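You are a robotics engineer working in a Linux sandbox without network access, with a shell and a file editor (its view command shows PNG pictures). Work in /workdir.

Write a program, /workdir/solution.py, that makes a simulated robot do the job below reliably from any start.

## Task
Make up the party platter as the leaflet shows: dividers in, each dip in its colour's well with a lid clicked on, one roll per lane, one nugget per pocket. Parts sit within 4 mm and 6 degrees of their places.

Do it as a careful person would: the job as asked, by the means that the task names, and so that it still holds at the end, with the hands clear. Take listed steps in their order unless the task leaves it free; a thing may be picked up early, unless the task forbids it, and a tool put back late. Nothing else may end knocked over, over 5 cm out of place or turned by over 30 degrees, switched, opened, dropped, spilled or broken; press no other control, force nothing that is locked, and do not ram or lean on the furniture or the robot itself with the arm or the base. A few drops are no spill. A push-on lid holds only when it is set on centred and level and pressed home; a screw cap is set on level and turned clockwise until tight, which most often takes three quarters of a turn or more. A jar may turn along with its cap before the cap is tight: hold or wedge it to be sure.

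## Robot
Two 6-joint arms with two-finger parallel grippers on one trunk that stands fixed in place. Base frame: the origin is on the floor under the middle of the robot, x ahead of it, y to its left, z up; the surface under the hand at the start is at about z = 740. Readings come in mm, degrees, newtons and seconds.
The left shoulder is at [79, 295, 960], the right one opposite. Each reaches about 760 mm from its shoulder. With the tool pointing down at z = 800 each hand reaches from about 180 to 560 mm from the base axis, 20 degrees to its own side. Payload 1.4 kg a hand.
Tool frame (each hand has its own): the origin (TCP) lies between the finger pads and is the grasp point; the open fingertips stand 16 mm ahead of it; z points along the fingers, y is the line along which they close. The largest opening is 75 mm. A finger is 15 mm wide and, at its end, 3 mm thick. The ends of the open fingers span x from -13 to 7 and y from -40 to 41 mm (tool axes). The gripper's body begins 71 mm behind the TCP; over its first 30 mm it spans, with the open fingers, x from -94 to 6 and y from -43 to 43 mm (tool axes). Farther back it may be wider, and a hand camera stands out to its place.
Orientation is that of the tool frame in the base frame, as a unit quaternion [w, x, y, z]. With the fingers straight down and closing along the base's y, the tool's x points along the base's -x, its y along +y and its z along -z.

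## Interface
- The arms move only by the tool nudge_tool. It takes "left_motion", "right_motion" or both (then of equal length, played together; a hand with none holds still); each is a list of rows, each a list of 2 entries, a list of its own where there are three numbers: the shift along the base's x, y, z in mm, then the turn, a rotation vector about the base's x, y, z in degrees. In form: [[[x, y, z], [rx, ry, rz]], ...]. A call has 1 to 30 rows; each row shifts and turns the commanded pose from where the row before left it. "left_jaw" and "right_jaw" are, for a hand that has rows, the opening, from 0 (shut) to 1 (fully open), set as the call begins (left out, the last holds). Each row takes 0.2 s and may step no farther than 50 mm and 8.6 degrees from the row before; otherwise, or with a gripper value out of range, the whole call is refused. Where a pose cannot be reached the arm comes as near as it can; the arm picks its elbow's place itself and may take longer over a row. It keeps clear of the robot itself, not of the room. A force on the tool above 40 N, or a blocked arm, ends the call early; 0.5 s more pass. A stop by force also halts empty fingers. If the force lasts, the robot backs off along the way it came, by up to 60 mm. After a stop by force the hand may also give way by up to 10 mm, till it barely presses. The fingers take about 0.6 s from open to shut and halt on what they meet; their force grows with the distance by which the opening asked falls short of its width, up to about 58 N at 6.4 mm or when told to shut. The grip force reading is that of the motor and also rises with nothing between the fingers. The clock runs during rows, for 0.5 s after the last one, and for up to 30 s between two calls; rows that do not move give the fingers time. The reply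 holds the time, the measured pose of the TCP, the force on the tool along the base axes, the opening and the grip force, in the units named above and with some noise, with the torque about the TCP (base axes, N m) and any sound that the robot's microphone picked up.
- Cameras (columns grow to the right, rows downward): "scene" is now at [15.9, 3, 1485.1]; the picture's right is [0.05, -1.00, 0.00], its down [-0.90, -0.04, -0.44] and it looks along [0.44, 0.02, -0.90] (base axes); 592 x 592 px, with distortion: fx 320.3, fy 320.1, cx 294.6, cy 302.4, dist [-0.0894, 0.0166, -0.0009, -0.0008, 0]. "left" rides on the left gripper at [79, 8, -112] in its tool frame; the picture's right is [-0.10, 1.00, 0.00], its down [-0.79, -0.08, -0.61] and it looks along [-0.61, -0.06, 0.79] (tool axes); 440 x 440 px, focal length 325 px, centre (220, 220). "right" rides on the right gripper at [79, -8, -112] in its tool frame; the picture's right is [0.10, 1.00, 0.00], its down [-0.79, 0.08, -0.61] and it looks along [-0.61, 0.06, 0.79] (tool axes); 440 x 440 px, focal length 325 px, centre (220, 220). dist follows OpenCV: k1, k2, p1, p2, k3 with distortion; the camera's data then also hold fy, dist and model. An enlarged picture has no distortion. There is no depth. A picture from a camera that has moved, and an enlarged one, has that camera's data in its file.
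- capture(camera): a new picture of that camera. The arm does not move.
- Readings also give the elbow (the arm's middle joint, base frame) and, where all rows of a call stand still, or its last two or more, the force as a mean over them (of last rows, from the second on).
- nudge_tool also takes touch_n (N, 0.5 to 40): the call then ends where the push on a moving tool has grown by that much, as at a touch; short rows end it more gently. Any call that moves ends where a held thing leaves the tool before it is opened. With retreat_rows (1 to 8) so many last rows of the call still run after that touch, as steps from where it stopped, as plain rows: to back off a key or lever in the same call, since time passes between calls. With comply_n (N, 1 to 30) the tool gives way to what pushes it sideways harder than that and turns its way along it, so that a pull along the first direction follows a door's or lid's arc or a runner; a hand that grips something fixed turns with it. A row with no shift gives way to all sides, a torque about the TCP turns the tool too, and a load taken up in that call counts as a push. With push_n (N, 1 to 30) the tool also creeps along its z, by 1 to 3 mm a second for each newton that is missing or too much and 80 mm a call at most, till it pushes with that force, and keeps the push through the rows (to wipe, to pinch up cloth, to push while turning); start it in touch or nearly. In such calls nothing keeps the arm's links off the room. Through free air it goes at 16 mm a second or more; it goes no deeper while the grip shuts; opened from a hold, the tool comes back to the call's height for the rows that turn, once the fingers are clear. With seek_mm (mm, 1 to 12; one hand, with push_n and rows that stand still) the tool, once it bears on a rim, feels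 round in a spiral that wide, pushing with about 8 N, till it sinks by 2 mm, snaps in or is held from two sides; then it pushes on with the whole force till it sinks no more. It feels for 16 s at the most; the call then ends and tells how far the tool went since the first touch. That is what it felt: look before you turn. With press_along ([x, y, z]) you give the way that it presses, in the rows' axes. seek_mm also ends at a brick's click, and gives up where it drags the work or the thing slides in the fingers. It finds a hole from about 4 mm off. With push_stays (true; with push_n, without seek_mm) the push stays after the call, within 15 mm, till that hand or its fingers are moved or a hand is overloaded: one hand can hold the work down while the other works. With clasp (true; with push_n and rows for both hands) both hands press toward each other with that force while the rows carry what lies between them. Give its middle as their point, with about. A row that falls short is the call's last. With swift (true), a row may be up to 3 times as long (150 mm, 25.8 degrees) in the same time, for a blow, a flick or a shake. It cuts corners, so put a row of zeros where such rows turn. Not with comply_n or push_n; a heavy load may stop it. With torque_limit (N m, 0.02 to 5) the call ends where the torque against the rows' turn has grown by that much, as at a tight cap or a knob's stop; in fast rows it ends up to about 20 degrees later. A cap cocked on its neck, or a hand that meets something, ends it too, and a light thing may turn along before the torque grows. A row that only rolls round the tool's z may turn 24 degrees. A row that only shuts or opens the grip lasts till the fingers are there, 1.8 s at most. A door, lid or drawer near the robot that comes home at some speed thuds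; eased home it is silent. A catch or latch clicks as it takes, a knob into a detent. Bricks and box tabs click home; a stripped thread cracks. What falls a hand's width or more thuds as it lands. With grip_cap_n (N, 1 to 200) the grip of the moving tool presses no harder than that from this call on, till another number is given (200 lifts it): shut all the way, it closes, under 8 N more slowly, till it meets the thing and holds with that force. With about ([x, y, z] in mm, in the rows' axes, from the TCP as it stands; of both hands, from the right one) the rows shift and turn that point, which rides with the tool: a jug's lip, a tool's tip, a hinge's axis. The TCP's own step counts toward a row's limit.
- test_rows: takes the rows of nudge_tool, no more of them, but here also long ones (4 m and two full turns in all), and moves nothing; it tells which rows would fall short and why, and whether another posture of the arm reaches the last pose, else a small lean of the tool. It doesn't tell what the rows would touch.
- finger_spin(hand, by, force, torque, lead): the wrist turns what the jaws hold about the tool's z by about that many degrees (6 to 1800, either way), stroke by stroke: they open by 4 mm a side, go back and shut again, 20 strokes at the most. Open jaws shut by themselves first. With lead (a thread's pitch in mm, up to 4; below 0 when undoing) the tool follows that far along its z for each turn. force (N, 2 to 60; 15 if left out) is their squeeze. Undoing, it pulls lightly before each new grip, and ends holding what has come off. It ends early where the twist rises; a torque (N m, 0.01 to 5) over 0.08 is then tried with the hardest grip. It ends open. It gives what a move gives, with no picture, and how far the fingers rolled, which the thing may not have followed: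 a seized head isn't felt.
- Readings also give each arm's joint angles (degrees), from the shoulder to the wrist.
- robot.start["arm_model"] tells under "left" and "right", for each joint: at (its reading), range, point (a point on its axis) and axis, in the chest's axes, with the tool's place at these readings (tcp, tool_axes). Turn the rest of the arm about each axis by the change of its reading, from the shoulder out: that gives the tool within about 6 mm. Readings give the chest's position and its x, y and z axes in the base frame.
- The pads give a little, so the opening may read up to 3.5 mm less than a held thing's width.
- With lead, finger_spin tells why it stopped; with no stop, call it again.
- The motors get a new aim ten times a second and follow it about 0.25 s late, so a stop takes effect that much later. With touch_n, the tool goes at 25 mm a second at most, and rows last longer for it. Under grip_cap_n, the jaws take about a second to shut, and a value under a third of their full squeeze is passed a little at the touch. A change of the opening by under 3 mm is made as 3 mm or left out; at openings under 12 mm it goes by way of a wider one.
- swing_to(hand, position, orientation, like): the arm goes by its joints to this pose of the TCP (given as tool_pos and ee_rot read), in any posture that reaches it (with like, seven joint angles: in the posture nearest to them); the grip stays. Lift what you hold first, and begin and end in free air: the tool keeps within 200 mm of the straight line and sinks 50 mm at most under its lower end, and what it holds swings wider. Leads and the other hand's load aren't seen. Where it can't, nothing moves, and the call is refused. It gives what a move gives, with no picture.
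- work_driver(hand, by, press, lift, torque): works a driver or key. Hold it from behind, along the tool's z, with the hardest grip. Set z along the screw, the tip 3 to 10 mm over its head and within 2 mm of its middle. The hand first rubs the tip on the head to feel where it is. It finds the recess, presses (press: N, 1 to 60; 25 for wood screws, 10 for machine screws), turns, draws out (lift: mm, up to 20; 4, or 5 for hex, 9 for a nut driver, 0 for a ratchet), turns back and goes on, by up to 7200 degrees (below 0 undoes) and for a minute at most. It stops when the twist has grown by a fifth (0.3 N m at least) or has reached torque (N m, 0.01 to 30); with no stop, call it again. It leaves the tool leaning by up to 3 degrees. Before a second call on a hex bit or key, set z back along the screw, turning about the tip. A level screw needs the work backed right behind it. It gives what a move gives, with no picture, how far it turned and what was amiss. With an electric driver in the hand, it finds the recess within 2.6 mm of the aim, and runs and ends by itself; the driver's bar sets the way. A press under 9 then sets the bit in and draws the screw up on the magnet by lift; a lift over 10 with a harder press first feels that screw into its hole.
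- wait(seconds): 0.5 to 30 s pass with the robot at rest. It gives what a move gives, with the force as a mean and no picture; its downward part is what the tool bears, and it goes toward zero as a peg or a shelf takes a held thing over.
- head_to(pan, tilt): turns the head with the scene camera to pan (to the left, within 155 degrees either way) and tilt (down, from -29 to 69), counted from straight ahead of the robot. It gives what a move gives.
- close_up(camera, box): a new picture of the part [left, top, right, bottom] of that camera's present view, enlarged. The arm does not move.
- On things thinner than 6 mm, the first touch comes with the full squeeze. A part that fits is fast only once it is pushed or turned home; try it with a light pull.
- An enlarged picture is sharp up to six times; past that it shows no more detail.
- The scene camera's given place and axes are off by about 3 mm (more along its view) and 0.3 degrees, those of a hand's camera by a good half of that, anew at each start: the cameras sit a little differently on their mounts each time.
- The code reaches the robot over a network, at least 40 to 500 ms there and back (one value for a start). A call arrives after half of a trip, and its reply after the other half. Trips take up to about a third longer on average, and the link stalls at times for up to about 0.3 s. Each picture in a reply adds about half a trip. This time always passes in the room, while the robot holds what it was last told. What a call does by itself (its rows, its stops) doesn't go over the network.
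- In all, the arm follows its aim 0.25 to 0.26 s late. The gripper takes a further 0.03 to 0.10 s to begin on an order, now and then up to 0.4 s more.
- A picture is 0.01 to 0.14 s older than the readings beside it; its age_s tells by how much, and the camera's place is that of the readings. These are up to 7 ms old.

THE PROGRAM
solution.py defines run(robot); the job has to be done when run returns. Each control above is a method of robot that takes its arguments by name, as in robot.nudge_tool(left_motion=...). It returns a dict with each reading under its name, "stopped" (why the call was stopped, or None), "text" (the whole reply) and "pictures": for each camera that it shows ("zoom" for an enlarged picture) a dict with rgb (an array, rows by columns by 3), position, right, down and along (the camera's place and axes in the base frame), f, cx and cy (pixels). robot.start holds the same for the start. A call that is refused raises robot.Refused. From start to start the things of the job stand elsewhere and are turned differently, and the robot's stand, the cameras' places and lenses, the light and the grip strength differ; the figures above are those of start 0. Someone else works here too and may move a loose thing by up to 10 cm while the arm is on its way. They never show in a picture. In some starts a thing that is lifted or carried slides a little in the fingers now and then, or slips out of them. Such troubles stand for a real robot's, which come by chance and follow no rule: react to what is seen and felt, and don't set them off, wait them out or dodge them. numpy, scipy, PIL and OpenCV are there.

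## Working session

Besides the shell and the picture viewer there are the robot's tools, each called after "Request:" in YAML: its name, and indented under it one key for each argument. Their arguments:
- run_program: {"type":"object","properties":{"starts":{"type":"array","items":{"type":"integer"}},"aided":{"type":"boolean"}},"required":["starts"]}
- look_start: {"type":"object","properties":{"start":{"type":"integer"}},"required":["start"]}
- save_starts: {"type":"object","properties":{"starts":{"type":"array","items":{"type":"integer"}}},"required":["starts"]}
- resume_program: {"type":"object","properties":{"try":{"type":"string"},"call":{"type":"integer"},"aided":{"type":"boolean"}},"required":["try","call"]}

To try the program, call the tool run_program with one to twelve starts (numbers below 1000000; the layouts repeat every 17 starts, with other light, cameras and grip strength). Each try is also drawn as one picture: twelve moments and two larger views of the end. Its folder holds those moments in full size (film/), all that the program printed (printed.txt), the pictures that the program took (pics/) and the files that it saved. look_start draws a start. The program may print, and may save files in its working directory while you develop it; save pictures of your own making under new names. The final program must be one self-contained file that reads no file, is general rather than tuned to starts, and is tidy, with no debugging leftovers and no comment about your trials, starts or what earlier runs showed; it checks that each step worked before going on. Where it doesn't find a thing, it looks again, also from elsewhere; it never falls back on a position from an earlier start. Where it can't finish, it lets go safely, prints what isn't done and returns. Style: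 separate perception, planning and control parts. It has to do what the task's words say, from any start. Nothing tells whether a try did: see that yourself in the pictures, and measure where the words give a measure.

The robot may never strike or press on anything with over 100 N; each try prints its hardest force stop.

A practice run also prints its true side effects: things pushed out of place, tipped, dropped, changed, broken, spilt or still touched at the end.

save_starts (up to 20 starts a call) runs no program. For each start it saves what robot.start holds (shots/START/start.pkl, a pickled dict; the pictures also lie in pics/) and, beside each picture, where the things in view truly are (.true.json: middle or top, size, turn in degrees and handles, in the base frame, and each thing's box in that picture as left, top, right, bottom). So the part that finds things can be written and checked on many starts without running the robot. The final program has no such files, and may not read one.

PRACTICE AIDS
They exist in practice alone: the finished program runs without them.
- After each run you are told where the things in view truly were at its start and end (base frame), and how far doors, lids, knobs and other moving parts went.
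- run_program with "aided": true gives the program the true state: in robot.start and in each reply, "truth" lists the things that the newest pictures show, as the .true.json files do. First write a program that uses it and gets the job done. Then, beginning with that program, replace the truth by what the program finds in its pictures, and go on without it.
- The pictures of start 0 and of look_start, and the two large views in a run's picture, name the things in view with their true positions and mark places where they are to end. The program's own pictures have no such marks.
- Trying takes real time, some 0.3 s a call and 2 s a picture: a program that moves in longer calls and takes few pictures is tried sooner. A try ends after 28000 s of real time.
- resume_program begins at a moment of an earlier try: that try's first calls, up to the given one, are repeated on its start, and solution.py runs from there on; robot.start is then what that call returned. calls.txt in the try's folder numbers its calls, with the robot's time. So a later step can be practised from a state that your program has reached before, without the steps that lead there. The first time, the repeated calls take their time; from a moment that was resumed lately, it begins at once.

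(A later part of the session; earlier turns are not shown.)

```bash
cd /workdir; ls; ls runs | tail -30; cat src/30_parts.py; cat src/75_moves.py
```

```text
build.sh
dev
lib.py
mont.py
out.txt
pics
runs
shots
solution.py
src
start0
tmp
029_start24
029_start35
029_start36
029_start44
030_start24
030_start35
030_start44
031_start24
031_start35
031_start36
031_start44
031_start50
032_start24
032_start35
033_start24
033_start35
033_start36
033_start39
033_start44
033_start51
034_start52
034_start53
034_start54
034_start55
034_start56
034_start57
034_start58
034_start59
034_start60
034_start61
# ======================================================================================
# The platter and its parts
# ======================================================================================

TABLE = 740.0
BOARD, BOARD_HALF = 8.0, np.array([172.5, 128.0])
BOARD_TOP = block([*BOARD_HALF, 0])[[0, 2, 6, 4]] + UP * BOARD
LEAFLET = np.array([(x, y, z) for y in (-210, 210) for x, z in ((0, 0), (150, 262), (190, 0))], float)

# The platter's frame lies on the table under its middle, with y toward the lanes.
PLATTER_HALF = np.array([125.1, 170.0])
FLOOR, RIB_TOP, RING_TOP, RIM_TOP = 6.0, 11.2, 16.4, 26.6
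RING_INNER, RING_OUTER = 22.45, 33.95
WELLS = [(x, 0.0) for x in (78.0, 0.0, -78.0)]
SLOTS = [(0.0, 42.4), (0.0, -42.4)]
LANE_PITCH, RIB_SPAN = 39.45, (62.4, 149.1)
LANES = [(k * LANE_PITCH, 106.0) for k in (2.5, 1.5, 0.5, -0.5, -1.5, -2.5)]
POCKETS = [(x, y) for y in (-136.0, -78.0) for x in (78.0, 0.0, -78.0)]
POCKET_HALF = np.array([31.5, 24.5])


def platter_relief(points):
    """The platter's height at points of its own frame."""
    x, y = points[..., 0], points[..., 1]
    rim = outside_box(points, PLATTER_HALF)
    low_walls = (abs(wrap(x, LANE_PITCH)) < 1.7) & (y > RIB_SPAN[0]) & (y < RIB_SPAN[1])
    high_walls = abs(abs(y) - SLOTS[0][1]) < 6
    for pocket in POCKETS:
        low_walls |= abs(outside_box(points[..., :2] - pocket, POCKET_HALF)) < 1.7
    for well in WELLS:
        high_walls |= abs(np.hypot(x - well[0], y - well[1]) - (RING_INNER + RING_OUTER) / 2) < 6
    return np.select([rim > 0, rim > -3.2, high_walls, low_walls], [0, RIM_TOP, RING_TOP, RIB_TOP], FLOOR)


@dataclass(frozen=True, eq=False)
class Kind:
    """A sort of part. Its frame lies in its middle, with x along its length and z up."""
    name: str
    count: int
    half: np.ndarray
    hull: np.ndarray
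    sole: tuple                # half the length and half the width of what it stands on
    grip_force: float
    entry: float               # how high above its place it meets the place's walls
    near_enough: tuple         # how many mm and degrees from its place it may seem to be
    round: bool = False
    outline: np.ndarray = None     # of a piece of food
    give: float = 0.0          # by how much a soft one may be squeezed in the grip

    @property
    def food(self):
        return self.outline is not None


def lathe(*rings, count=16):
    return np.vstack([circle(count) * radius + UP * z for radius, z in rings])


def roll_shape(*half_section):
    section = np.vstack([half_section, np.multiply(half_section, (-1, 1))])
    return np.vstack([np.c_[np.full(len(section), x), section * size]
                      for x, size in ((-49.8, 0.74), (-45.1, 1), (45.1, 1), (49.8, 0.74))])


# A roll as the fingers meet it, and as it is seen, with its flanks sagging.
ROLL_HULL = roll_shape((0, 11.4), (6.4, 10.7), (10.6, 8.5), (13.3, 5.1), (14.2, 0), (13.3, -5.1), (10.6, -8.5), (6.4, -10.7), (0, -11.4))
ROLL_OUTLINE = roll_shape((4, 10.4), (10.2, 6.7), (15, -1.5), (14.3, -7), (9, -11.4))

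# A nugget as it is seen, crumbs and all.
NUGGET_OUTLINE = np.array([
    [4, 0, 11], [-5.5, 3.5, 11], [1, -7, 10.5], [6.5, 6, 9.5], [-13, -1.5, 11.5], [12, -5.5, 10], [-4.5, 11, 9.5],
    [15, 4, 7.5], [7.5, -13, 9], [6.5, 13, 6.5], [-14.5, -7.5, 9], [0.5, -17.5, 6.5], [16.5, 11.5, 4],
    [-20.5, 4, 4], [18.5, -16, 4.5], [-1, 19.5, 3.5], [-17.5, -15.5, 2], [7.5, -18.5, 3], [10.5, 17, 3],
    [25.5, -9, 3], [-9, 17.5, 2.5], [23, 12.5, -1], [-23.5, 3.5, -3], [6.5, 18.5, 2], [-22, -13, 0], [-24, 0, 1],
    [23.5, -11, -7], [-5, 18, -3], [-15.5, -14.5, -10], [23, 9, -8], [5.5, -19, -2], [-22.5, -6.5, -9],
    [24, -10, -8.5], [-9.5, 16, -4.5], [-3.5, -16, -8.5], [21.5, 14.5, -7], [-23, 3, -9], [15, -16, -6],
    [-7.5, -12.5, -11.5], [-13, 3.5, -10], [3, 8, -10.5], [7, -1, -11], [-2.5, 2.5, -11]])
NUGGET_HULL = NUGGET_OUTLINE * [0.98, 0.93, 0.96]

DIVIDER = Kind("divider", 2, np.array([120, 2, 19.0]), block([120, 2, 19]), (120, 2), 45, 21, (3.8, 3))
CUP = Kind("dip", 3, np.array([25.5, 25.5, 16]), lathe((20, -16), (25.5, 16), count=32), (20, 20), 10, 10.5, (4, 8), round=True)
LID = Kind("lid", 3, np.array([28.7, 28.7, 4.4]), lathe((28.7, -4.4), (28.7, 4.4)), (28, 28), 10, 6, (2.6, 4), round=True)
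ROLL = Kind("roll", 6, np.array([50.3, 14.3, 11.5]), ROLL_HULL, (47, 5), 1.6, 9, (2.5, 4.2), outline=ROLL_OUTLINE, give=4.0)
NUGGET = Kind("nugget", 6, np.array([24.3, 17.8, 11]), NUGGET_HULL, (15, 11), 6.5, 7, (2.5, 4.2), outline=NUGGET_OUTLINE)
SAUCE_RADIUS, SAUCE_LEVEL, CUP_LIP = 23.3, 11.0, (24.2, 25.6)
ON_EDGE = 45.0                                     # a nugget that slants more than this stands on its edge
LID_INNER, LID_OVERLAP = 26.1, 6.0
DIVIDER_RIDGE = 119.4, 2.0, 16.5                   # where a divider's ends and its top edge show
CLIP_RAIL = box((-110, -8, -19), (110, 8, -6))     # holds the clips in which a divider stands at first

LEAFLET_STEPS = [(DIVIDER, SLOTS), (CUP, WELLS), (LID, WELLS), (ROLL, LANES), (NUGGET, POCKETS)]


@dataclass(eq=False)
class Part:
    kind: Kind
    pose: np.ndarray
    hue: float = 0.0           # of a dip's sauce

    @property
    def centre(self):
        return self.pose[:3, 3]

    @property
    def corners(self):
        return apply(self.pose, self.kind.hull)


@dataclass(eq=False)
class Place:
    """Where the leaflet wants a part, in the platter's frame."""
    kind: Kind
    pose: np.ndarray
    hue: float = 0.0           # of a well's ring
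    clicked: bool = False      # the lid at this place has gone home
    balked: bool = False       # it has been pressed in vain
    tries: int = 0

    @classmethod
    def at(cls, kind, spot):
        foot = FLOOR + (2 * CUP.half[2] - LID_OVERLAP if kind is LID else 0)
        return cls(kind, frame((*spot, foot + kind.half[2]), rz(90 if kind is ROLL else 0)))


# ======================================================================================
# Planning: grips and moves
# ======================================================================================

class Grips:
    """The ways to hold a kind of part: tool poses in the part's frame, with a cost and a width each.

    The tool's axis passes through the part at a level above its middle and some way along it,
    and the fingertips reach a depth beyond that point. Fingers that lean by more than is safe tend to slip off.
    """

    def __init__(self, kind, levels, depths, yaws, tilts, leans=(0,), alongs=(0,), best_tilt=0, safe_lean=90):
        yaw, tilt, lean, along, level, depth = combinations(yaws, tilts, leans, alongs, levels, depths)
        R = pointing(yaw, tilt, lean)
        self.tools = frame(np.c_[along, 0 * along, level] + R[:, :, 2] * (depth - FINGER_TIP)[:, None], R)
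        self.widths = np.ptp(R[:, :, 1] @ kind.hull.T, axis=1)
        skew = 0 if kind.round else abs(wrap(yaw, 180))
        self.costs = (((tilt - best_tilt) / 25) ** 2 + (lean / 11) ** 2 + (along / (0.35 * kind.half[0])) ** 2
                      + 3 * (1 - depth / depths[0]) ** 2 + level - levels[0]
                      + np.interp(skew, (0, 65, 90), (0, 9, 8)) + 10 * (abs(lean) > safe_lean))


class Rakes:
    """The ways to draw a part along: tool poses in its frame at which the shut fingers slant down over its edge."""
    STANDOFF = 6.5

    def __init__(self, kind, yaws):
        yaw, tilt, lean, side, overlap, pull = combinations(yaws, range(-45, 46, 15), (40, 46, 51, 56), (-1, 1),
                                                            range(7, 23, 3), (60, 36))
        R = pointing(yaw, tilt, lean * side)
        back = R[:, :, 1] * side[:, None]
        way, edge = -unit(back * [1, 1, 0]), kind.hull[(back @ kind.hull.T).argmax(1)]
        touch = way * (way * edge).sum(1, keepdims=True) + UP * edge
        self.tools = frame(touch + back * self.STANDOFF + R[:, :, 2] * (overlap - FINGER_TIP)[:, None], R)
        self.pulls = way * pull[:, None]
        self.costs = (tilt / 30) ** 2 + (lean - 40) / 16 + (22 - overlap) / 3 + (60 - pull) / 10


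ALL_ROUND = range(0, 360, 15)
RAKES = {ROLL: Rakes(ROLL, (0, 180)), NUGGET: Rakes(NUGGET, ALL_ROUND)}
GRIPS = {
    DIVIDER: Grips(DIVIDER, (9,), (10, 6), (0, 180), range(-20, 41, 5), alongs=range(-60, 61, 15), best_tilt=15),
    CUP: Grips(CUP, (13,), (11, 8), ALL_ROUND, range(-20, 46, 5)),
    LID: Grips(LID, (1.5,), (4, 3, 2), ALL_ROUND, range(-20, 36, 5)),
    ROLL: Grips(ROLL, (0,), (7, 5, 3, 1), (0, 180), range(-30, 41, 10), range(-42, 43, 6), range(-30, 31, 15)),
    NUGGET: Grips(NUGGET, (0, 3), (7, 5, 3, 0, -3), ALL_ROUND, (*range(-30, 31, 10), 36, 42, 46, 49, 52),
                  (-20, -14, -7, 0, 7, 14, 20), safe_lean=10),
}

# Each: how much wider than the part the fingers open, the margins beside and under them, and what that costs.
PICK_OPENINGS = ((15, 4, 1.8, 0.0), (9, 2, 1.8, 0.7), (5.5, 1, 0.5, 2.5), (6, 1, -1, 8.0))
RELEASE_OPENINGS = ((9, 3, 2.2, 0.0), (5.5, 2, 2.2, 0.3), (5, 1, 1, 1.8))
STAYING_SHUT = ((0, 4, 3, 0.0), (0, 1, 1, 4.0))


def pick_openings(kind):
    """The fingers shut step by step; on a soft part, a step is to end just after they have met it."""
    return [(JAW_STEP * round(wider / JAW_STEP) + 0.6 if kind.give else wider, *rest) for wider, *rest in PICK_OPENINGS]


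@dataclass
class Move:
    """One pick and place, or one pull with shut fingers."""
    part: Part
    hand: str
    grip: np.ndarray           # the tool in the part's frame
    width: float               # of the part between the fingers; none for a pull
    pick_gap: float
    release_gap: float
    goal: np.ndarray           # where the part is let go
    cost: float
    place: Place = None        # none for a stop on the way

    def rate(self, model, room, pose, openings):
        (cost,), (gap,) = rate_grips(model, room, self.part.kind, pose, self.grip[None], np.array([self.width]), openings)
        return cost, gap


def rate_grips(model, room, kind, pose, grips, widths, openings):
    """For some grips on a part at a pose: what it costs to use each, and how wide to open."""
    if not len(grips):
        return widths, widths
    tools, foot = pose @ grips, apply(pose, kind.hull)[..., 2].min()
    above = hovering(tools, foot)
    between = [shifted(tools, (above - tools)[:, :3, 3] * share) for share in (0.3, 0.6)]
    effort = strain(model, tools, widths.max() + 6)
    for stop in (above, *between):
        able = np.isfinite(effort)
        effort[able] = np.maximum(effort[able], strain(model, stop[able], widths.max() + 6))
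    costs, gaps = np.full(len(tools), np.inf), np.zeros(len(tools))
    for width, (wider, margin, headroom, price) in itertools.product(np.unique(widths.round()), openings):
        left = np.flatnonzero(np.isfinite(effort) & np.isinf(costs) & (widths.round() == width))
        limits = (14, FULL_GAP) if wider else (0, 0)
        points = hand_points(width, np.clip(width + wider, *limits))
        for stop in (tools, *between):
            left = left[room.clearance(stop[left], points, margin) > headroom]
        costs[left], gaps[left] = effort[left] + price, np.clip(widths[left] + wider, *limits)
    return costs, gaps


class Planner:
    """Chooses the next move toward filling some places."""
    EASY, AWKWARD, RELAY = 5.0, 8.0, 2.0
    TIERS = 0, 1, 2.5, 5, 8, 12, np.inf

    def __init__(self, table, setbacks=0):
        self.table, self.setbacks = table, setbacks
        self.models = {hand: table.calibration.arm(hand) for hand in SIDE}
        self.rooms, self.known_picks = {}, {}

    def room(self, part):
        if part not in self.rooms:
            self.rooms[part] = Room(self.table, without=part)
        return self.rooms[part]

    def varied(self, costs):
        """After setbacks, other ways get their turn."""
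        return costs + np.random.default_rng(self.setbacks).random(len(costs)) * min(0.5 * self.setbacks, 4)

    def picks(self, part, pose, hand, tier):
        """The grips of one range of cost that take a part at a pose, with their costs and openings."""
        key = part, pose.tobytes(), hand, tier
        if key not in self.known_picks:
            grips = GRIPS[part.kind]
            own = self.varied(grips.costs)
            chosen = np.flatnonzero((own >= tier[0]) & (own < tier[1]))
            costs, gaps = rate_grips(self.models[hand], self.room(part), part.kind, pose,
                                     grips.tools[chosen], grips.widths[chosen], pick_openings(part.kind))
            self.known_picks[key] = chosen, costs + own[chosen], gaps
        return self.known_picks[key]

    def direct(self, part, start, goal, limit=np.inf):
        """The best single move that takes a part from one pose to another for less than a limit."""
        kind, grips, room, best = part.kind, GRIPS[part.kind], self.room(part), None
        for tier, (hand, model) in itertools.product(zip(self.TIERS, self.TIERS[1:]), self.models.items()):
            if tier[0] >= limit:
                break
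            chosen, pick_costs, pick_gaps = self.picks(part, start, hand, tier)
            for turn, drop in itertools.product(range(0, 360, 30 if kind.round else 180), (0, 1.5, 3) if kind.food else (0,)):
                able = np.flatnonzero(pick_costs < limit)
                end = shifted(goal @ frame(R=rz(turn)), UP * drop)
                tools, widths = grips.tools[chosen[able]], grips.widths[chosen[able]]
                costs, gaps = rate_grips(model, room, kind, end, tools, widths, RELEASE_OPENINGS)
                costs += pick_costs[able] + 0.3 * drop + abs(wrap(heading(end) - heading(start))) / 200
                if costs.min(initial=np.inf) < limit:
                    k, limit = costs.argmin(), costs.min()
                    best = Move(part, hand, tools[k], widths[k], pick_gaps[able[k]], gaps[k], end, limit)
        return best

    def stops(self, part):
        """Free, level spots on the boards where a part can be put down on its way, the handiest first."""
        table, kind, room = self.table, part.kind, self.room(part)
        x, y, yaw = combinations(range(250, 480, 25), range(-450, 460, 25), (0, 90))
        spots = frame(np.c_[x, y, 0 * x + TABLE + BOARD + kind.half[2]], table.platter[:3, :3] @ rz(yaw))
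        under = apply(spots, surface(-kind.half * [1, 1, 0], kind.half * [1, 1, 0], 8))
        level = (room.height(under, 14) < TABLE + BOARD + 1) & (room.height(under, 0) > TABLE + BOARD - 1)
        spots = spots[level.all(1) & (np.linalg.norm(spots[:, :3, 3] - part.centre, axis=1) > 30)]
        order = np.linalg.norm(spots[:, :2, 3] - (330, np.sign(part.centre[1]) * 230), axis=1).argsort()
        return list(spots[order[:15:3]]) if kind is not DIVIDER else []

    def relay(self, part, place, limit):
        """The first of several moves that take a part to a place, with the cost of them all."""
        table, goal, best = self.table, self.table.goal(place), None
        pockets = [table.goal(other) for other in table.places_of(part.kind)
                   if part.kind is NUGGET and other is not place and not table.blocker(other)]
        for stop in pockets + self.stops(part):
            first = self.direct(part, part.pose, stop, limit - self.RELAY)
            if first:
                second = self.direct(part, stop, goal, limit - self.RELAY - first.cost)
                first.cost += self.RELAY + (second.cost if second else 40 + norm(stop[:3, 3] - goal[:3, 3]) / 50)
                if first.cost < limit:
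                    best, limit = first, first.cost
        return best

    def awkward(self, part):
        """Whether a part lies where no hand gets a sound grip on it."""
        tiers = [tier for tier in zip(self.TIERS, self.TIERS[1:]) if tier[0] < self.AWKWARD]
        return not any((self.picks(part, part.pose, hand, tier)[1] < self.AWKWARD).any() for tier in tiers for hand in SIDE)

    def pull(self, part, grips, pulls, own_costs):
        """The best of some pulls on a part with shut fingers; those toward where the hands work well come first."""
        room, half, moves = self.room(part), part.kind.half, []
        swept = apply(part.pose, surface(-half, half, 10)) + pulls[:, None] * np.linspace(0.25, 1, 4)[:, None, None, None]
        free = room.height(swept, 2).max((0, 2)) < self.table.ground(part.corners).max() + 2
        ends = inverse(part.pose) @ shifted(part.pose @ grips, pulls)
        for hand, model in self.models.items():
            handy = unit((shoulder(hand) + [300, 0, 0] - part.centre) * [1, 1, 0])
            costs = np.where(free, self.varied(own_costs) + 10 * (1 - unit(pulls) @ handy), np.inf)
            for tools in (grips, ends):
                able = np.isfinite(costs)
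                costs[able] += rate_grips(model, room, part.kind, part.pose, tools[able], 0 * costs[able], STAYING_SHUT)[0]
            k = costs.argmin()
            if np.isfinite(costs[k]):
                moves.append(Move(part, hand, grips[k], 0, 0, 0, shifted(part.pose, pulls[k]), costs[k]))
        return min(moves, key=lambda move: move.cost, default=None)

    def rake(self, part):
        """A pull that draws a piece of food along."""
        rakes = RAKES[part.kind]
        return self.pull(part, rakes.tools, rakes.pulls @ part.pose[:3, :3].T * [1, 1, 0], rakes.costs)

    def topple(self, part):
        """A pull that lays a nugget flat that stands on its edge."""
        way = unit(part.pose[:3, 2] * [-1, -1, 0])
        R = pointing(*combinations(ALL_ROUND, range(-30, 51, 10), (-20, 0, 20)))
        tools = frame(part.centre + 6 * UP - 22 * way - R[:, :, 2] * FINGER_TIP, R)
        costs = 20 * (1 + R[:, 2, 2]) + np.where(R[:, :, 2] @ way < -0.4, np.inf, 0)
        return self.pull(part, inverse(part.pose) @ tools, np.tile(26 * way, (len(R), 1)), costs)

    def aside(self, part):
        return next(filter(None, (self.direct(part, part.pose, stop) for stop in self.stops(part))), None)

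    def fill(self, place):
        table, best = self.table, None
        blocker = table.blocker(place)
        if blocker and not table.suits(blocker, place):
            return self.aside(blocker)
        kept = [table.occupant(other) for other in table.places[:table.places.index(place)]]
        parts = [blocker] if blocker else [part for part in table.parts if table.suits(part, place) and part not in kept]
        for part in sorted(parts, key=table.settled):
            if not (best and table.settled(part) and best.cost < self.EASY):
                best = self.direct(part, part.pose, table.goal(place), best.cost if best else np.inf) or best
        if best:
            best.place = place
        for part in parts if not best or best.cost > self.EASY else ():
            best = self.relay(part, place, best.cost if best else np.inf) or best
        for part in [best.part] if best else parts:
            if part.kind is NUGGET and slant(part.pose) > ON_EDGE:
                best = self.topple(part) or best
            elif part.kind in RAKES and not table.on_platter(part.pose) and self.awkward(part):
                best = self.rake(part) or best
        return best

    def still_reachable(self, move, goal):
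        """Whether a move's grip can put its part down at a pose."""
        return np.isfinite(move.rate(self.models[move.hand], self.room(move.part), goal, RELEASE_OPENINGS)[0])

    def still_possible(self, move):
        """Whether a move's grip suits its part as now seen; sets the opening anew."""
        openings = pick_openings(move.part.kind) if move.width else STAYING_SHUT
        cost, move.pick_gap = move.rate(self.models[move.hand], self.room(move.part), move.part.pose, openings)
        return np.isfinite(cost)

    def press(self, lid):
        """The hand and the tool pose that put shut fingertips on the middle of a lid."""
        R = pointing(*combinations(ALL_ROUND, range(-20, 36, 5)))
        lowest = np.c_[np.clip(-R[:, 2, 0] * 30, -4, 5), 0 * R[:, 2, 0], 0 * R[:, 2, 0] + FINGER_TIP]
        tools = frame(lid.centre + UP * LID.half[2] - (R @ lowest[..., None])[..., 0], R)
        costs = {hand: strain(model, tools, 0) + strain(model, hovering(tools, lid.centre[2]), 0) + 10 * (1 + R[:, 2, 2])
                 for hand, model in self.models.items()}
        hand = min(costs, key=lambda hand: costs[hand].min())
        return hand, tools[costs[hand].argmin()]

    def next_move(self, places):
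        return next(filter(None, map(self.fill, places)), None)
```

```bash
cd /workdir; cat src/80_arm.py; cat src/85_handling.py
```

```text
# ======================================================================================
# Control: one arm
# ======================================================================================

class Setback(Exception):
    """A step did not go as planned; the job looks again and tries anew."""


class Arm:
    """Moves one arm to true poses, making up for its errors and for the friction in its joints."""
    STILL = [[0.0, 0.0, 0.0], [0.0, 0.0, 0.0]]
    FRICTION = np.array([0.1, 0.3, 0.1, 0.14, 0.15, 0.14])     # how far a joint's aim leads it while it turns
    CHANCE = np.array([0.3, 0.2, 0.55, 0.55, 0.3, 0.3])        # the share of a joint's miss that will not recur
    JAMMED = 4.0

    def __init__(self, robot, hand, calibration):
        self.robot, self.hand, self.calibration = robot, hand, calibration
        self.reply, self.lead, self.heard = robot.start, np.zeros(6), ""

    @property
    def model(self):
        return self.calibration.arm(self.hand)

    @property
    def joints(self):
        """The joints' readings, refined by that of the tool's position, which is finer."""
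        q = np.delete(self.reply[self.hand + "_joint angles"], 2)
        tool, *nudged = forward(self.hand, q + np.vstack([np.zeros(6), np.eye(6) / 10]))[:, :3, 3]
        J = (nudged - tool).T * 10
        return q + J.T @ np.linalg.solve(J @ J.T + 2 * np.eye(3), self.reply[self.hand + "_tool_pos"] - tool)

    @property
    def pose(self):
        return self.model.true_pose(self.joints)

    @property
    def gap(self):
        return float(self.reply[self.hand + "_finger_gap"])

    @property
    def grips(self):
        return self.gap > 1.2

    @property
    def clicked(self):
        return "snap" in self.heard or "click" in self.heard

    def call(self, rows, **options):
        try:
            self.reply = self.robot.nudge_tool(**{self.hand + "_motion": rows}, **options)
        except self.robot.Refused as refusal:
            raise Setback(f"a move of the {self.hand} arm was refused: {refusal}") from refusal
        self.heard += str(self.reply.get("heard") or "")

    def send(self, rows, gap=None, **options):
        if gap is not None:
            options[self.hand + "_jaw"] = float(np.clip(gap / FULL_GAP, 0, 1))
        for first in range(0, len(rows), 30):
            self.call(rows[first:first + 30], **options)
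            if self.reply["stopped"] or "out of reach" in self.reply["text"]:
                self.lead = np.zeros(6)
                raise Setback(f"the {self.hand} arm was stopped: {self.reply['stopped'] or 'out of reach'}")

    def follow(self, path, speed, gap=None, rest=2):
        """Takes the arm through a list of joint angles, at most `speed` mm in a row, and lets it come to rest."""
        if np.isnan(path).any():
            raise Setback(f"the {self.hand} arm does not reach")
        q, lead = self.joints, self.lead
        aims = [q + lead]
        for target in path:
            lead = lead + ramp(abs(target - q), 0.03, 0.15) * (self.FRICTION * np.sign(target - q) - lead)
            aims += [q + lead] * (len(aims) == 1 and len(path) > 1) + [target + lead]
            q = target
        poses = [forward(self.hand, aims[0])]
        for a, b in zip(aims, aims[1:]):
            shift, turn = np.linalg.norm(difference(forward(self.hand, b), poses[-1]).reshape(2, 3), axis=1)
            count = int(max(shift, turn * 3, turn * speed / 7, abs(b - a)[2] * 7) / speed) + 1
            poses += list(forward(self.hand, np.linspace(a, b, count + 1)[1:]))
        rows = [difference(b, a).reshape(2, 3).tolist() for a, b in zip(poses, poses[1:])]
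        self.send(rows + [self.STILL] * rest, gap)
        self.lead = lead + self.CHANCE * np.clip(q - self.joints, -1.5, 1.5)

    def line_to(self, goal):
        """The joint angles along a straight line to a pose."""
        model, here = self.model, self.pose
        way = difference(goal, here)
        count = int(max(norm(way[:3]) / 6, norm(way[3:]) / 2)) + 1
        return np.array([model.joints(changed(here, way * k / count)) for k in range(1, count + 1)])

    def glide(self, goal, speed=7.0, rest=2):
        self.follow(self.line_to(goal), speed, rest=rest)

    def above(self, goal, way=UP):
        return float((self.pose - goal)[:3, 3] @ way)

    def back_off(self, goal, rest=2):
        """Rises to a pose, even if the command has sunk far beyond what the tool was pressing on."""
        for _ in range(5):
            self.glide(goal, rest=rest)
            if self.above(goal) > -8:
                return
        raise Setback(f"the {self.hand} hand does not come free")

    def come_down(self, goal, way, entry, points, tolerance):
        """Comes down on a pose in stages, each of which makes up for the miss of the one before.

        It passes the height `entry` only once some points of the tool are in line within a tolerance,
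        and it stops where the tool is held up. Tells whether it got there.
        """
        for height in (15, 9, 5.5, 3.5, 3, 2.5, 2.5, 2.5, 2.5):
            self.glide(shifted(goal, way * (entry + height)), 7 if height > 10 else 3)
            off = np.cross(apply(self.pose, points) - apply(goal, points), way)
            if height < 4 and np.linalg.norm(off, axis=1).max() < tolerance:
                break
        for height in np.linspace(entry, 0, int(entry / 7) + 3)[1:]:
            for _ in range(2):
                self.glide(shifted(goal, way * height), 3)
                if self.above(goal, way) < height + (self.JAMMED if height else 1.5):
                    break
            if self.above(goal, way) > height + self.JAMMED:
                return False
        return True

    def set_gap(self, gap):
        self.send([self.STILL] * 6, gap)

    def trim_gap(self, gap):
        """Sets the opening closely; a small change goes by way of a narrower one."""
        if 0.7 < abs(self.gap - gap) < JAW_STEP + 0.5:
            self.set_gap(gap - 2.5 * JAW_STEP)
        if abs(self.gap - gap) > 0.7:
            self.set_gap(gap)

    def shut(self, force):
        self.send([self.STILL] * 9, 0, grip_cap_n=force)

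    def push_down(self, force, **options):
        self.call([self.STILL] * 10, push_n=force, press_along=[0, 0, -1], **options)
        self.lead = np.zeros(6)

    def feel_in(self):
        """Feels round for the opening on whose rim the load stands."""
        self.push_down(9, seek_mm=3.5)


# ======================================================================================
# Control: taking, putting and pressing
# ======================================================================================

PARKED = np.array([-38.0, -8, 97, 72, 90, 0])


@dataclass
class Load:
    """A part in a hand."""
    move: Move
    taken: np.ndarray          # the part in the tool's frame, as it was gripped
    held: np.ndarray           # the same, as last seen
    origin: np.ndarray         # where it was taken from
    gap: float
    goal: np.ndarray           # in the frame of the platter, if it lies on that
    attempts: int = 0


class Hands:
    """Carries out single moves, one arm at a time, and checks each against the cameras and the readings."""
    SETTLE = 6                 # rows that it takes a hand to stand quite still
    GROPING = np.array([(0, 0, 0), (1.5, 0, 0), (0, 1.2, 0), (0, -1.2, 0), (-1.5, 0, 0), (0, 0, 0), (3, 0, 0), (-3, 0, 0)])

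    def __init__(self, arms, table, cameras):
        self.arms, self.table, self.cameras = arms, table, cameras
        self.load = None

    def other(self, arm):
        return next(other for other in self.arms.values() if other is not arm)

    # ---- through free air

    def outline(self, arm, gap):
        """Points of a hand and of what it holds, in the tool's frame."""
        points = hand_points(gap, gap)
        if self.load and self.load.move.hand == arm.hand:
            half = self.load.move.part.kind.half
            points = np.vstack([points, apply(self.load.held, surface(-half, half, 20))])
        return points

    def rise(self, arm):
        """Lifts a hand clear of the table; an arm that is nearly straight also draws it in."""
        for _ in range(4):
            tool = arm.pose
            lowest = apply(tool, self.outline(arm, arm.gap))[:, 2].min()
            if lowest > CARRY_HEIGHT - 12:
                return
            inward = unit((shoulder(arm.hand) - tool[:3, 3]) * [1, 1, 0])
            lines = [arm.line_to(shifted(hovering(tool, lowest), inward * pull)) for pull in (0, 15, 40)]
            arm.follow(next((line for line in lines if line[:, 2].min() > min(JOINT_LOW[2], arm.joints[2] - 1)), lines[-1]), 7)
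        raise Setback(f"the {arm.hand} hand does not come free")

    def go(self, arm, q, gap=None):
        if np.isnan(q).any():
            raise Setback(f"the {arm.hand} arm does not reach")
        self.rise(arm)
        room = Room(self.table, without=self.load.move.part if self.load else None)
        widest = max(arm.gap, gap or 0)
        for stops in ([q], [PARKED * [0.3, 1, 1, 1, 1, 1], q]):
            legs = [route(arm.model, room, start, end, self.outline(arm, widest), widest)
                    for start, end in zip([arm.joints, *stops], stops)]
            if all(leg is not None for leg in legs):
                return arm.follow(np.vstack(legs), 25 if self.load else 35, gap, self.SETTLE)
        raise Setback(f"the {arm.hand} arm finds no free way")

    def park(self, arm):
        if abs(arm.joints - PARKED).max() > 4:
            self.go(arm, PARKED)

    def travel(self, arm, tool, gap=None):
        self.park(self.other(arm))
        self.go(arm, arm.model.joints(tool), gap)

    def look_at(self, arm, target, yaw, tilt=0.0, distance=280.0):
        """A view of a point from the hand's camera, if the arm finds a pose for it."""
        tool = lookout(arm.model, Room(self.table), target, yaw, tilt, distance)
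        if tool is not None:
            self.travel(arm, tool, FULL_GAP)
            return self.cameras.capture(arm.hand)

    def watch(self, arm, target):
        """Puts a hand where it sees a point from its own side and leaves room for the other hand there."""
        room, side = Room(self.table), SIDE[arm.hand]
        room.fence(target[1] - side * 100, side)
        tool = lookout(arm.model, room, target + UP * 30, 90 * side, 10, 380)
        self.go(arm, PARKED if tool is None else arm.model.joints(tool), 0)

    # ---- the fingers

    def clear_tips(self, arm, narrowest, widest):
        """Lifts a hand a little if its fingertips would scrape the ground between two openings."""
        tips = np.vstack([finger_points(gap, gap + 2) for gap in np.arange(narrowest, widest + 1, 2)])
        for _ in range(2):
            points = apply(arm.pose, tips)
            lack = 0.8 + (self.table.ground(points) - points[:, 2]).max()
            if lack > 0:
                arm.glide(shifted(arm.pose, UP * min(lack + 0.7, 3)), 3)

    def let_go(self, arm, gap):
        """Opens the fingers; where something holds them back, it eases off and tries a little higher."""
        self.clear_tips(arm, arm.gap, gap)
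        arm.set_gap(gap)
        if arm.gap < gap - 3:
            arm.set_gap(arm.gap - 1)
            arm.glide(shifted(arm.pose, UP * 4), 3)
            arm.set_gap(gap)
        self.load = None

    # ---- taking

    def approach(self, move, leniency):
        """Brings the hand over a part and looks at it and its neighbours; tells whether it lies as thought."""
        arm, part, before = self.arms[move.hand], move.part, move.part.pose
        above = hovering(part.pose @ move.grip, part.corners[:, 2].min())
        self.travel(arm, above, move.pick_gap)
        view = self.cameras.capture(arm.hand)
        if view.clear(view.project(part.corners)).mean() < 0.4:
            view = self.look_at(arm, part.centre, 0, -30) or view
            self.travel(arm, above, move.pick_gap)
        if self.table.on_platter(part.pose):
            self.table.sight(view)
        fit = self.table.locate(part, [view], 9)
        if not convincing(part.kind, fit, leniency):
            self.table.forget([part])
            self.table.false_leads.append(part.centre)
            raise Setback(f"the {part.kind.name} is not where it was")
        part.pose = fit.pose
        self.check_neighbours(part, view)
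        return norm(difference(part.pose, before)[3:]) < 25

    def check_neighbours(self, part, view):
        doubtful = self.table.review([view], self.table.around(part, 110))
        if doubtful and self.table.review([self.cameras.close_up(part.centre + block([130, 130, 0]))], doubtful):
            raise Setback(f"something near the {part.kind.name} has been moved")

    def take(self, move):
        arm, part, kind = self.arms[move.hand], move.part, move.part.kind
        tool, tips = part.pose @ move.grip, [[0, 0, FINGER_TIP]]
        above = hovering(tool, part.corners[:, 2].min())
        arm.trim_gap(move.pick_gap)
        entry = part.corners[:, 2].max() - apply(tool, tips)[0, 2]
        if not arm.come_down(tool, way_out(tool), entry, tips, min((move.pick_gap - move.width) / 2 - 1, 2)):
            raise Setback(f"the fingers do not get down beside the {kind.name}")
        leaning = abs(tool[2, 1]) > 0.3      # then the lower finger leaves the ground as it shuts
        self.clear_tips(arm, move.width - kind.give, move.width if leaning else move.pick_gap)
        try:
            arm.shut(kind.grip_force)
            if not (arm.grips and move.width - 8 < arm.gap < move.width + 3):
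                raise Setback(f"the fingers missed the {kind.name}")
        except Setback:
            arm.set_gap(move.pick_gap)
            raise
        planned = inverse(move.grip)
        held = changed(planned, difference(inverse(arm.pose) @ part.pose, planned) * [1, 0, 1, 0, 1, 0])
        goal = inverse(self.table.platter) @ move.goal if self.table.on_platter(move.goal) else None
        self.load = Load(move, held, held, arm.pose @ held, arm.gap, goal)
        arm.back_off(shifted(arm.pose, (above - tool)[:3, 3]))

    def rake(self, move):
        """Draws a part along the table with the backs of the shut fingers."""
        arm, part = self.arms[move.hand], move.part
        tool, pull = part.pose @ move.grip, (move.goal - part.pose)[:3, 3] * [1, 1, 0]
        if not arm.come_down(tool, way_out(tool), 15, [[0, 0, FINGER_TIP]], 1.5):
            raise Setback(f"the fingers do not get down behind the {part.kind.name}")
        arm.glide(shifted(tool, pull), 4)
        part.pose = shifted(part.pose, pull - 4 * unit(pull))
        arm.back_off(hovering(arm.pose, part.corners[:, 2].min()))

    def weigh_up_load(self, views):
        """Measures how the load lies in the hand; tells whether it is still there."""
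        load, part, arm = self.load, self.load.move.part, self.arms[self.load.move.hand]
        tool = views[0].pose @ inverse(arm.model.mount)
        part.pose, kind = tool @ load.held, part.kind
        axes = np.kron(np.eye(2), tool[:3, :3])
        shape = squashed(kind, load.held[1, :3], load.move.width - arm.gap - PAD_GIVE) if kind.give else kind
        masks, doubt = [(view, self.table.hiding(view, part)) for view in views], axes @ IN_HAND[kind] @ axes.T
        fit = fit_part(shape, masks, tool @ load.taken, doubt, part.pose, 7)
        slid = fit_part(shape, masks, fit.pose, 4 * doubt, reach=10)
        if slid.matched > 1.2 * fit.matched and convincing(kind, slid, 0.3):
            fit, load.taken = slid, inverse(tool) @ slid.pose
        if convincing(kind, fit, 0.3):
            part.pose = fit.pose
        load.held = inverse(arm.pose) @ part.pose
        return arm.grips and arm.gap > load.gap - 12

    def check_load(self):
        """Forgets a load that is no longer in the hand."""
        if self.load:
            arm = self.arms[self.load.move.hand]
            arm.call([arm.STILL] * 10)
            if not self.weigh_up_load([self.cameras.capture(arm.hand)]):
                self.table.forget([self.load.move.part])
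                self.load = None

    # ---- putting

    def views_of(self, part, arm, on_platter):
        """A hand's view of a part. It sees too little of a divider: the other cameras add to that."""
        own = self.cameras.capture(arm.hand)
        if not on_platter:
            return [own]
        further = [self.cameras.capture(self.other(arm).hand), self.cameras.platter()] if part.kind is DIVIDER else []
        seen = self.table.sight_all([own, *further])
        if not seen and not self.table.sight(self.cameras.platter()):
            raise Setback("the platter is not where it was")
        return [own] + [view for view in seen if view is not own]

    def lower(self, goal):
        """Brings the load down to a pose; tells whether it got there."""
        kind, arm = self.load.move.part.kind, self.arms[self.load.move.hand]
        tool = goal @ inverse(self.load.held)
        ends = apply(self.load.held, [(x * kind.half[0] * (not kind.round), 0, 0) for x in (-1, 1)])
        arm.come_down(tool, way_out(tool), kind.entry, ends, 0.9 if kind is DIVIDER else 1.3)
        if kind is DIVIDER and arm.JAMMED < arm.above(tool) < RING_TOP - FLOOR + 3:
            arm.feel_in()
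        self.table.calibration.loosen_platter(0.25, 0.06)
        return arm.above(tool) < arm.JAMMED + 3 * kind.food

    def put(self, goal):
        """Sets the load down at a pose and draws the hand back."""
        load, part, arm = self.load, self.load.move.part, self.arms[self.load.move.hand]
        relative, on_platter = inverse(self.table.platter) @ goal, self.table.on_platter(goal)
        tool = goal @ inverse(load.held)
        lift = (hovering(tool, goal[2, 3] - part.kind.half[2]) - tool)[:3, 3]
        if part.kind is DIVIDER and on_platter:
            self.watch(self.other(arm), goal[:3, 3])
        else:
            self.park(self.other(arm))
        self.go(arm, arm.model.joints(shifted(tool, lift)))
        arm.heard = ""
        for aside in np.zeros((3, 3)) if part.kind.food else self.GROPING @ rz(heading(tool)).T:
            part.pose = arm.pose @ load.held
            if not self.weigh_up_load(self.views_of(part, arm, on_platter)):
                raise Setback(f"the {part.kind.name} slipped out")
            goal = self.table.platter @ relative if on_platter else goal
            if self.lower(shifted(goal, aside)):
                break
            arm.back_off(shifted(goal @ inverse(load.held), lift), self.SETTLE)
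        else:
            raise Setback(f"the {part.kind.name} does not go in")
        part.pose = arm.pose @ load.held
        self.let_go(arm, max(load.move.release_gap, arm.gap + 6))
        arm.back_off(shifted(arm.pose, lift), self.SETTLE)

    def check_put(self, move):
        """Sees where a part has come to rest."""
        arm, part, table = self.arms[move.hand], move.part, self.table
        views = self.views_of(part, arm, table.on_platter(part.pose))
        fit = table.locate(part, views, likely=table.resting(CUP, part.pose)[0] if part.kind is CUP else None)
        if not convincing(part.kind, fit, 0.2):
            raise Setback(f"the {part.kind.name} is not where it was put")
        part.pose = fit.pose
        self.check_neighbours(part, views[0])

    def press(self, lid, hand, tool):
        """Presses a lid home with shut fingertips; tells whether it clicked."""
        arm, above = self.arms[hand], hovering(tool, lid.centre[2])
        self.travel(arm, above, 0)
        arm.heard = ""
        arm.come_down(shifted(tool, UP), UP, 2, [[0, 0, FINGER_TIP]], 2)
        for force in (12, 22, 30):
            if not arm.clicked:
                arm.push_down(force)
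        arm.back_off(above)
        self.table.calibration.loosen_platter(0.25, 0.06)
        return arm.clicked

    def leave(self):
        """Sets down whatever is still held, back where it came from, and takes both hands away."""
        if self.load:
            with suppress(Setback):
                self.put(self.load.origin)
        if self.load:
            with suppress(Setback):
                self.set_down_here()
        for arm in self.arms.values():
            with suppress(Setback):
                self.park(arm)

    def set_down_here(self):
        arm = self.arms[self.load.move.hand]
        foot = apply(arm.pose, self.outline(arm, arm.gap))[:, 2].min()
        with suppress(Setback):
            arm.come_down(shifted(arm.pose, UP * (TABLE - foot)), UP, foot - TABLE, [[0, 0, 0]], np.inf)
        self.let_go(arm, self.load.move.pick_gap)
```

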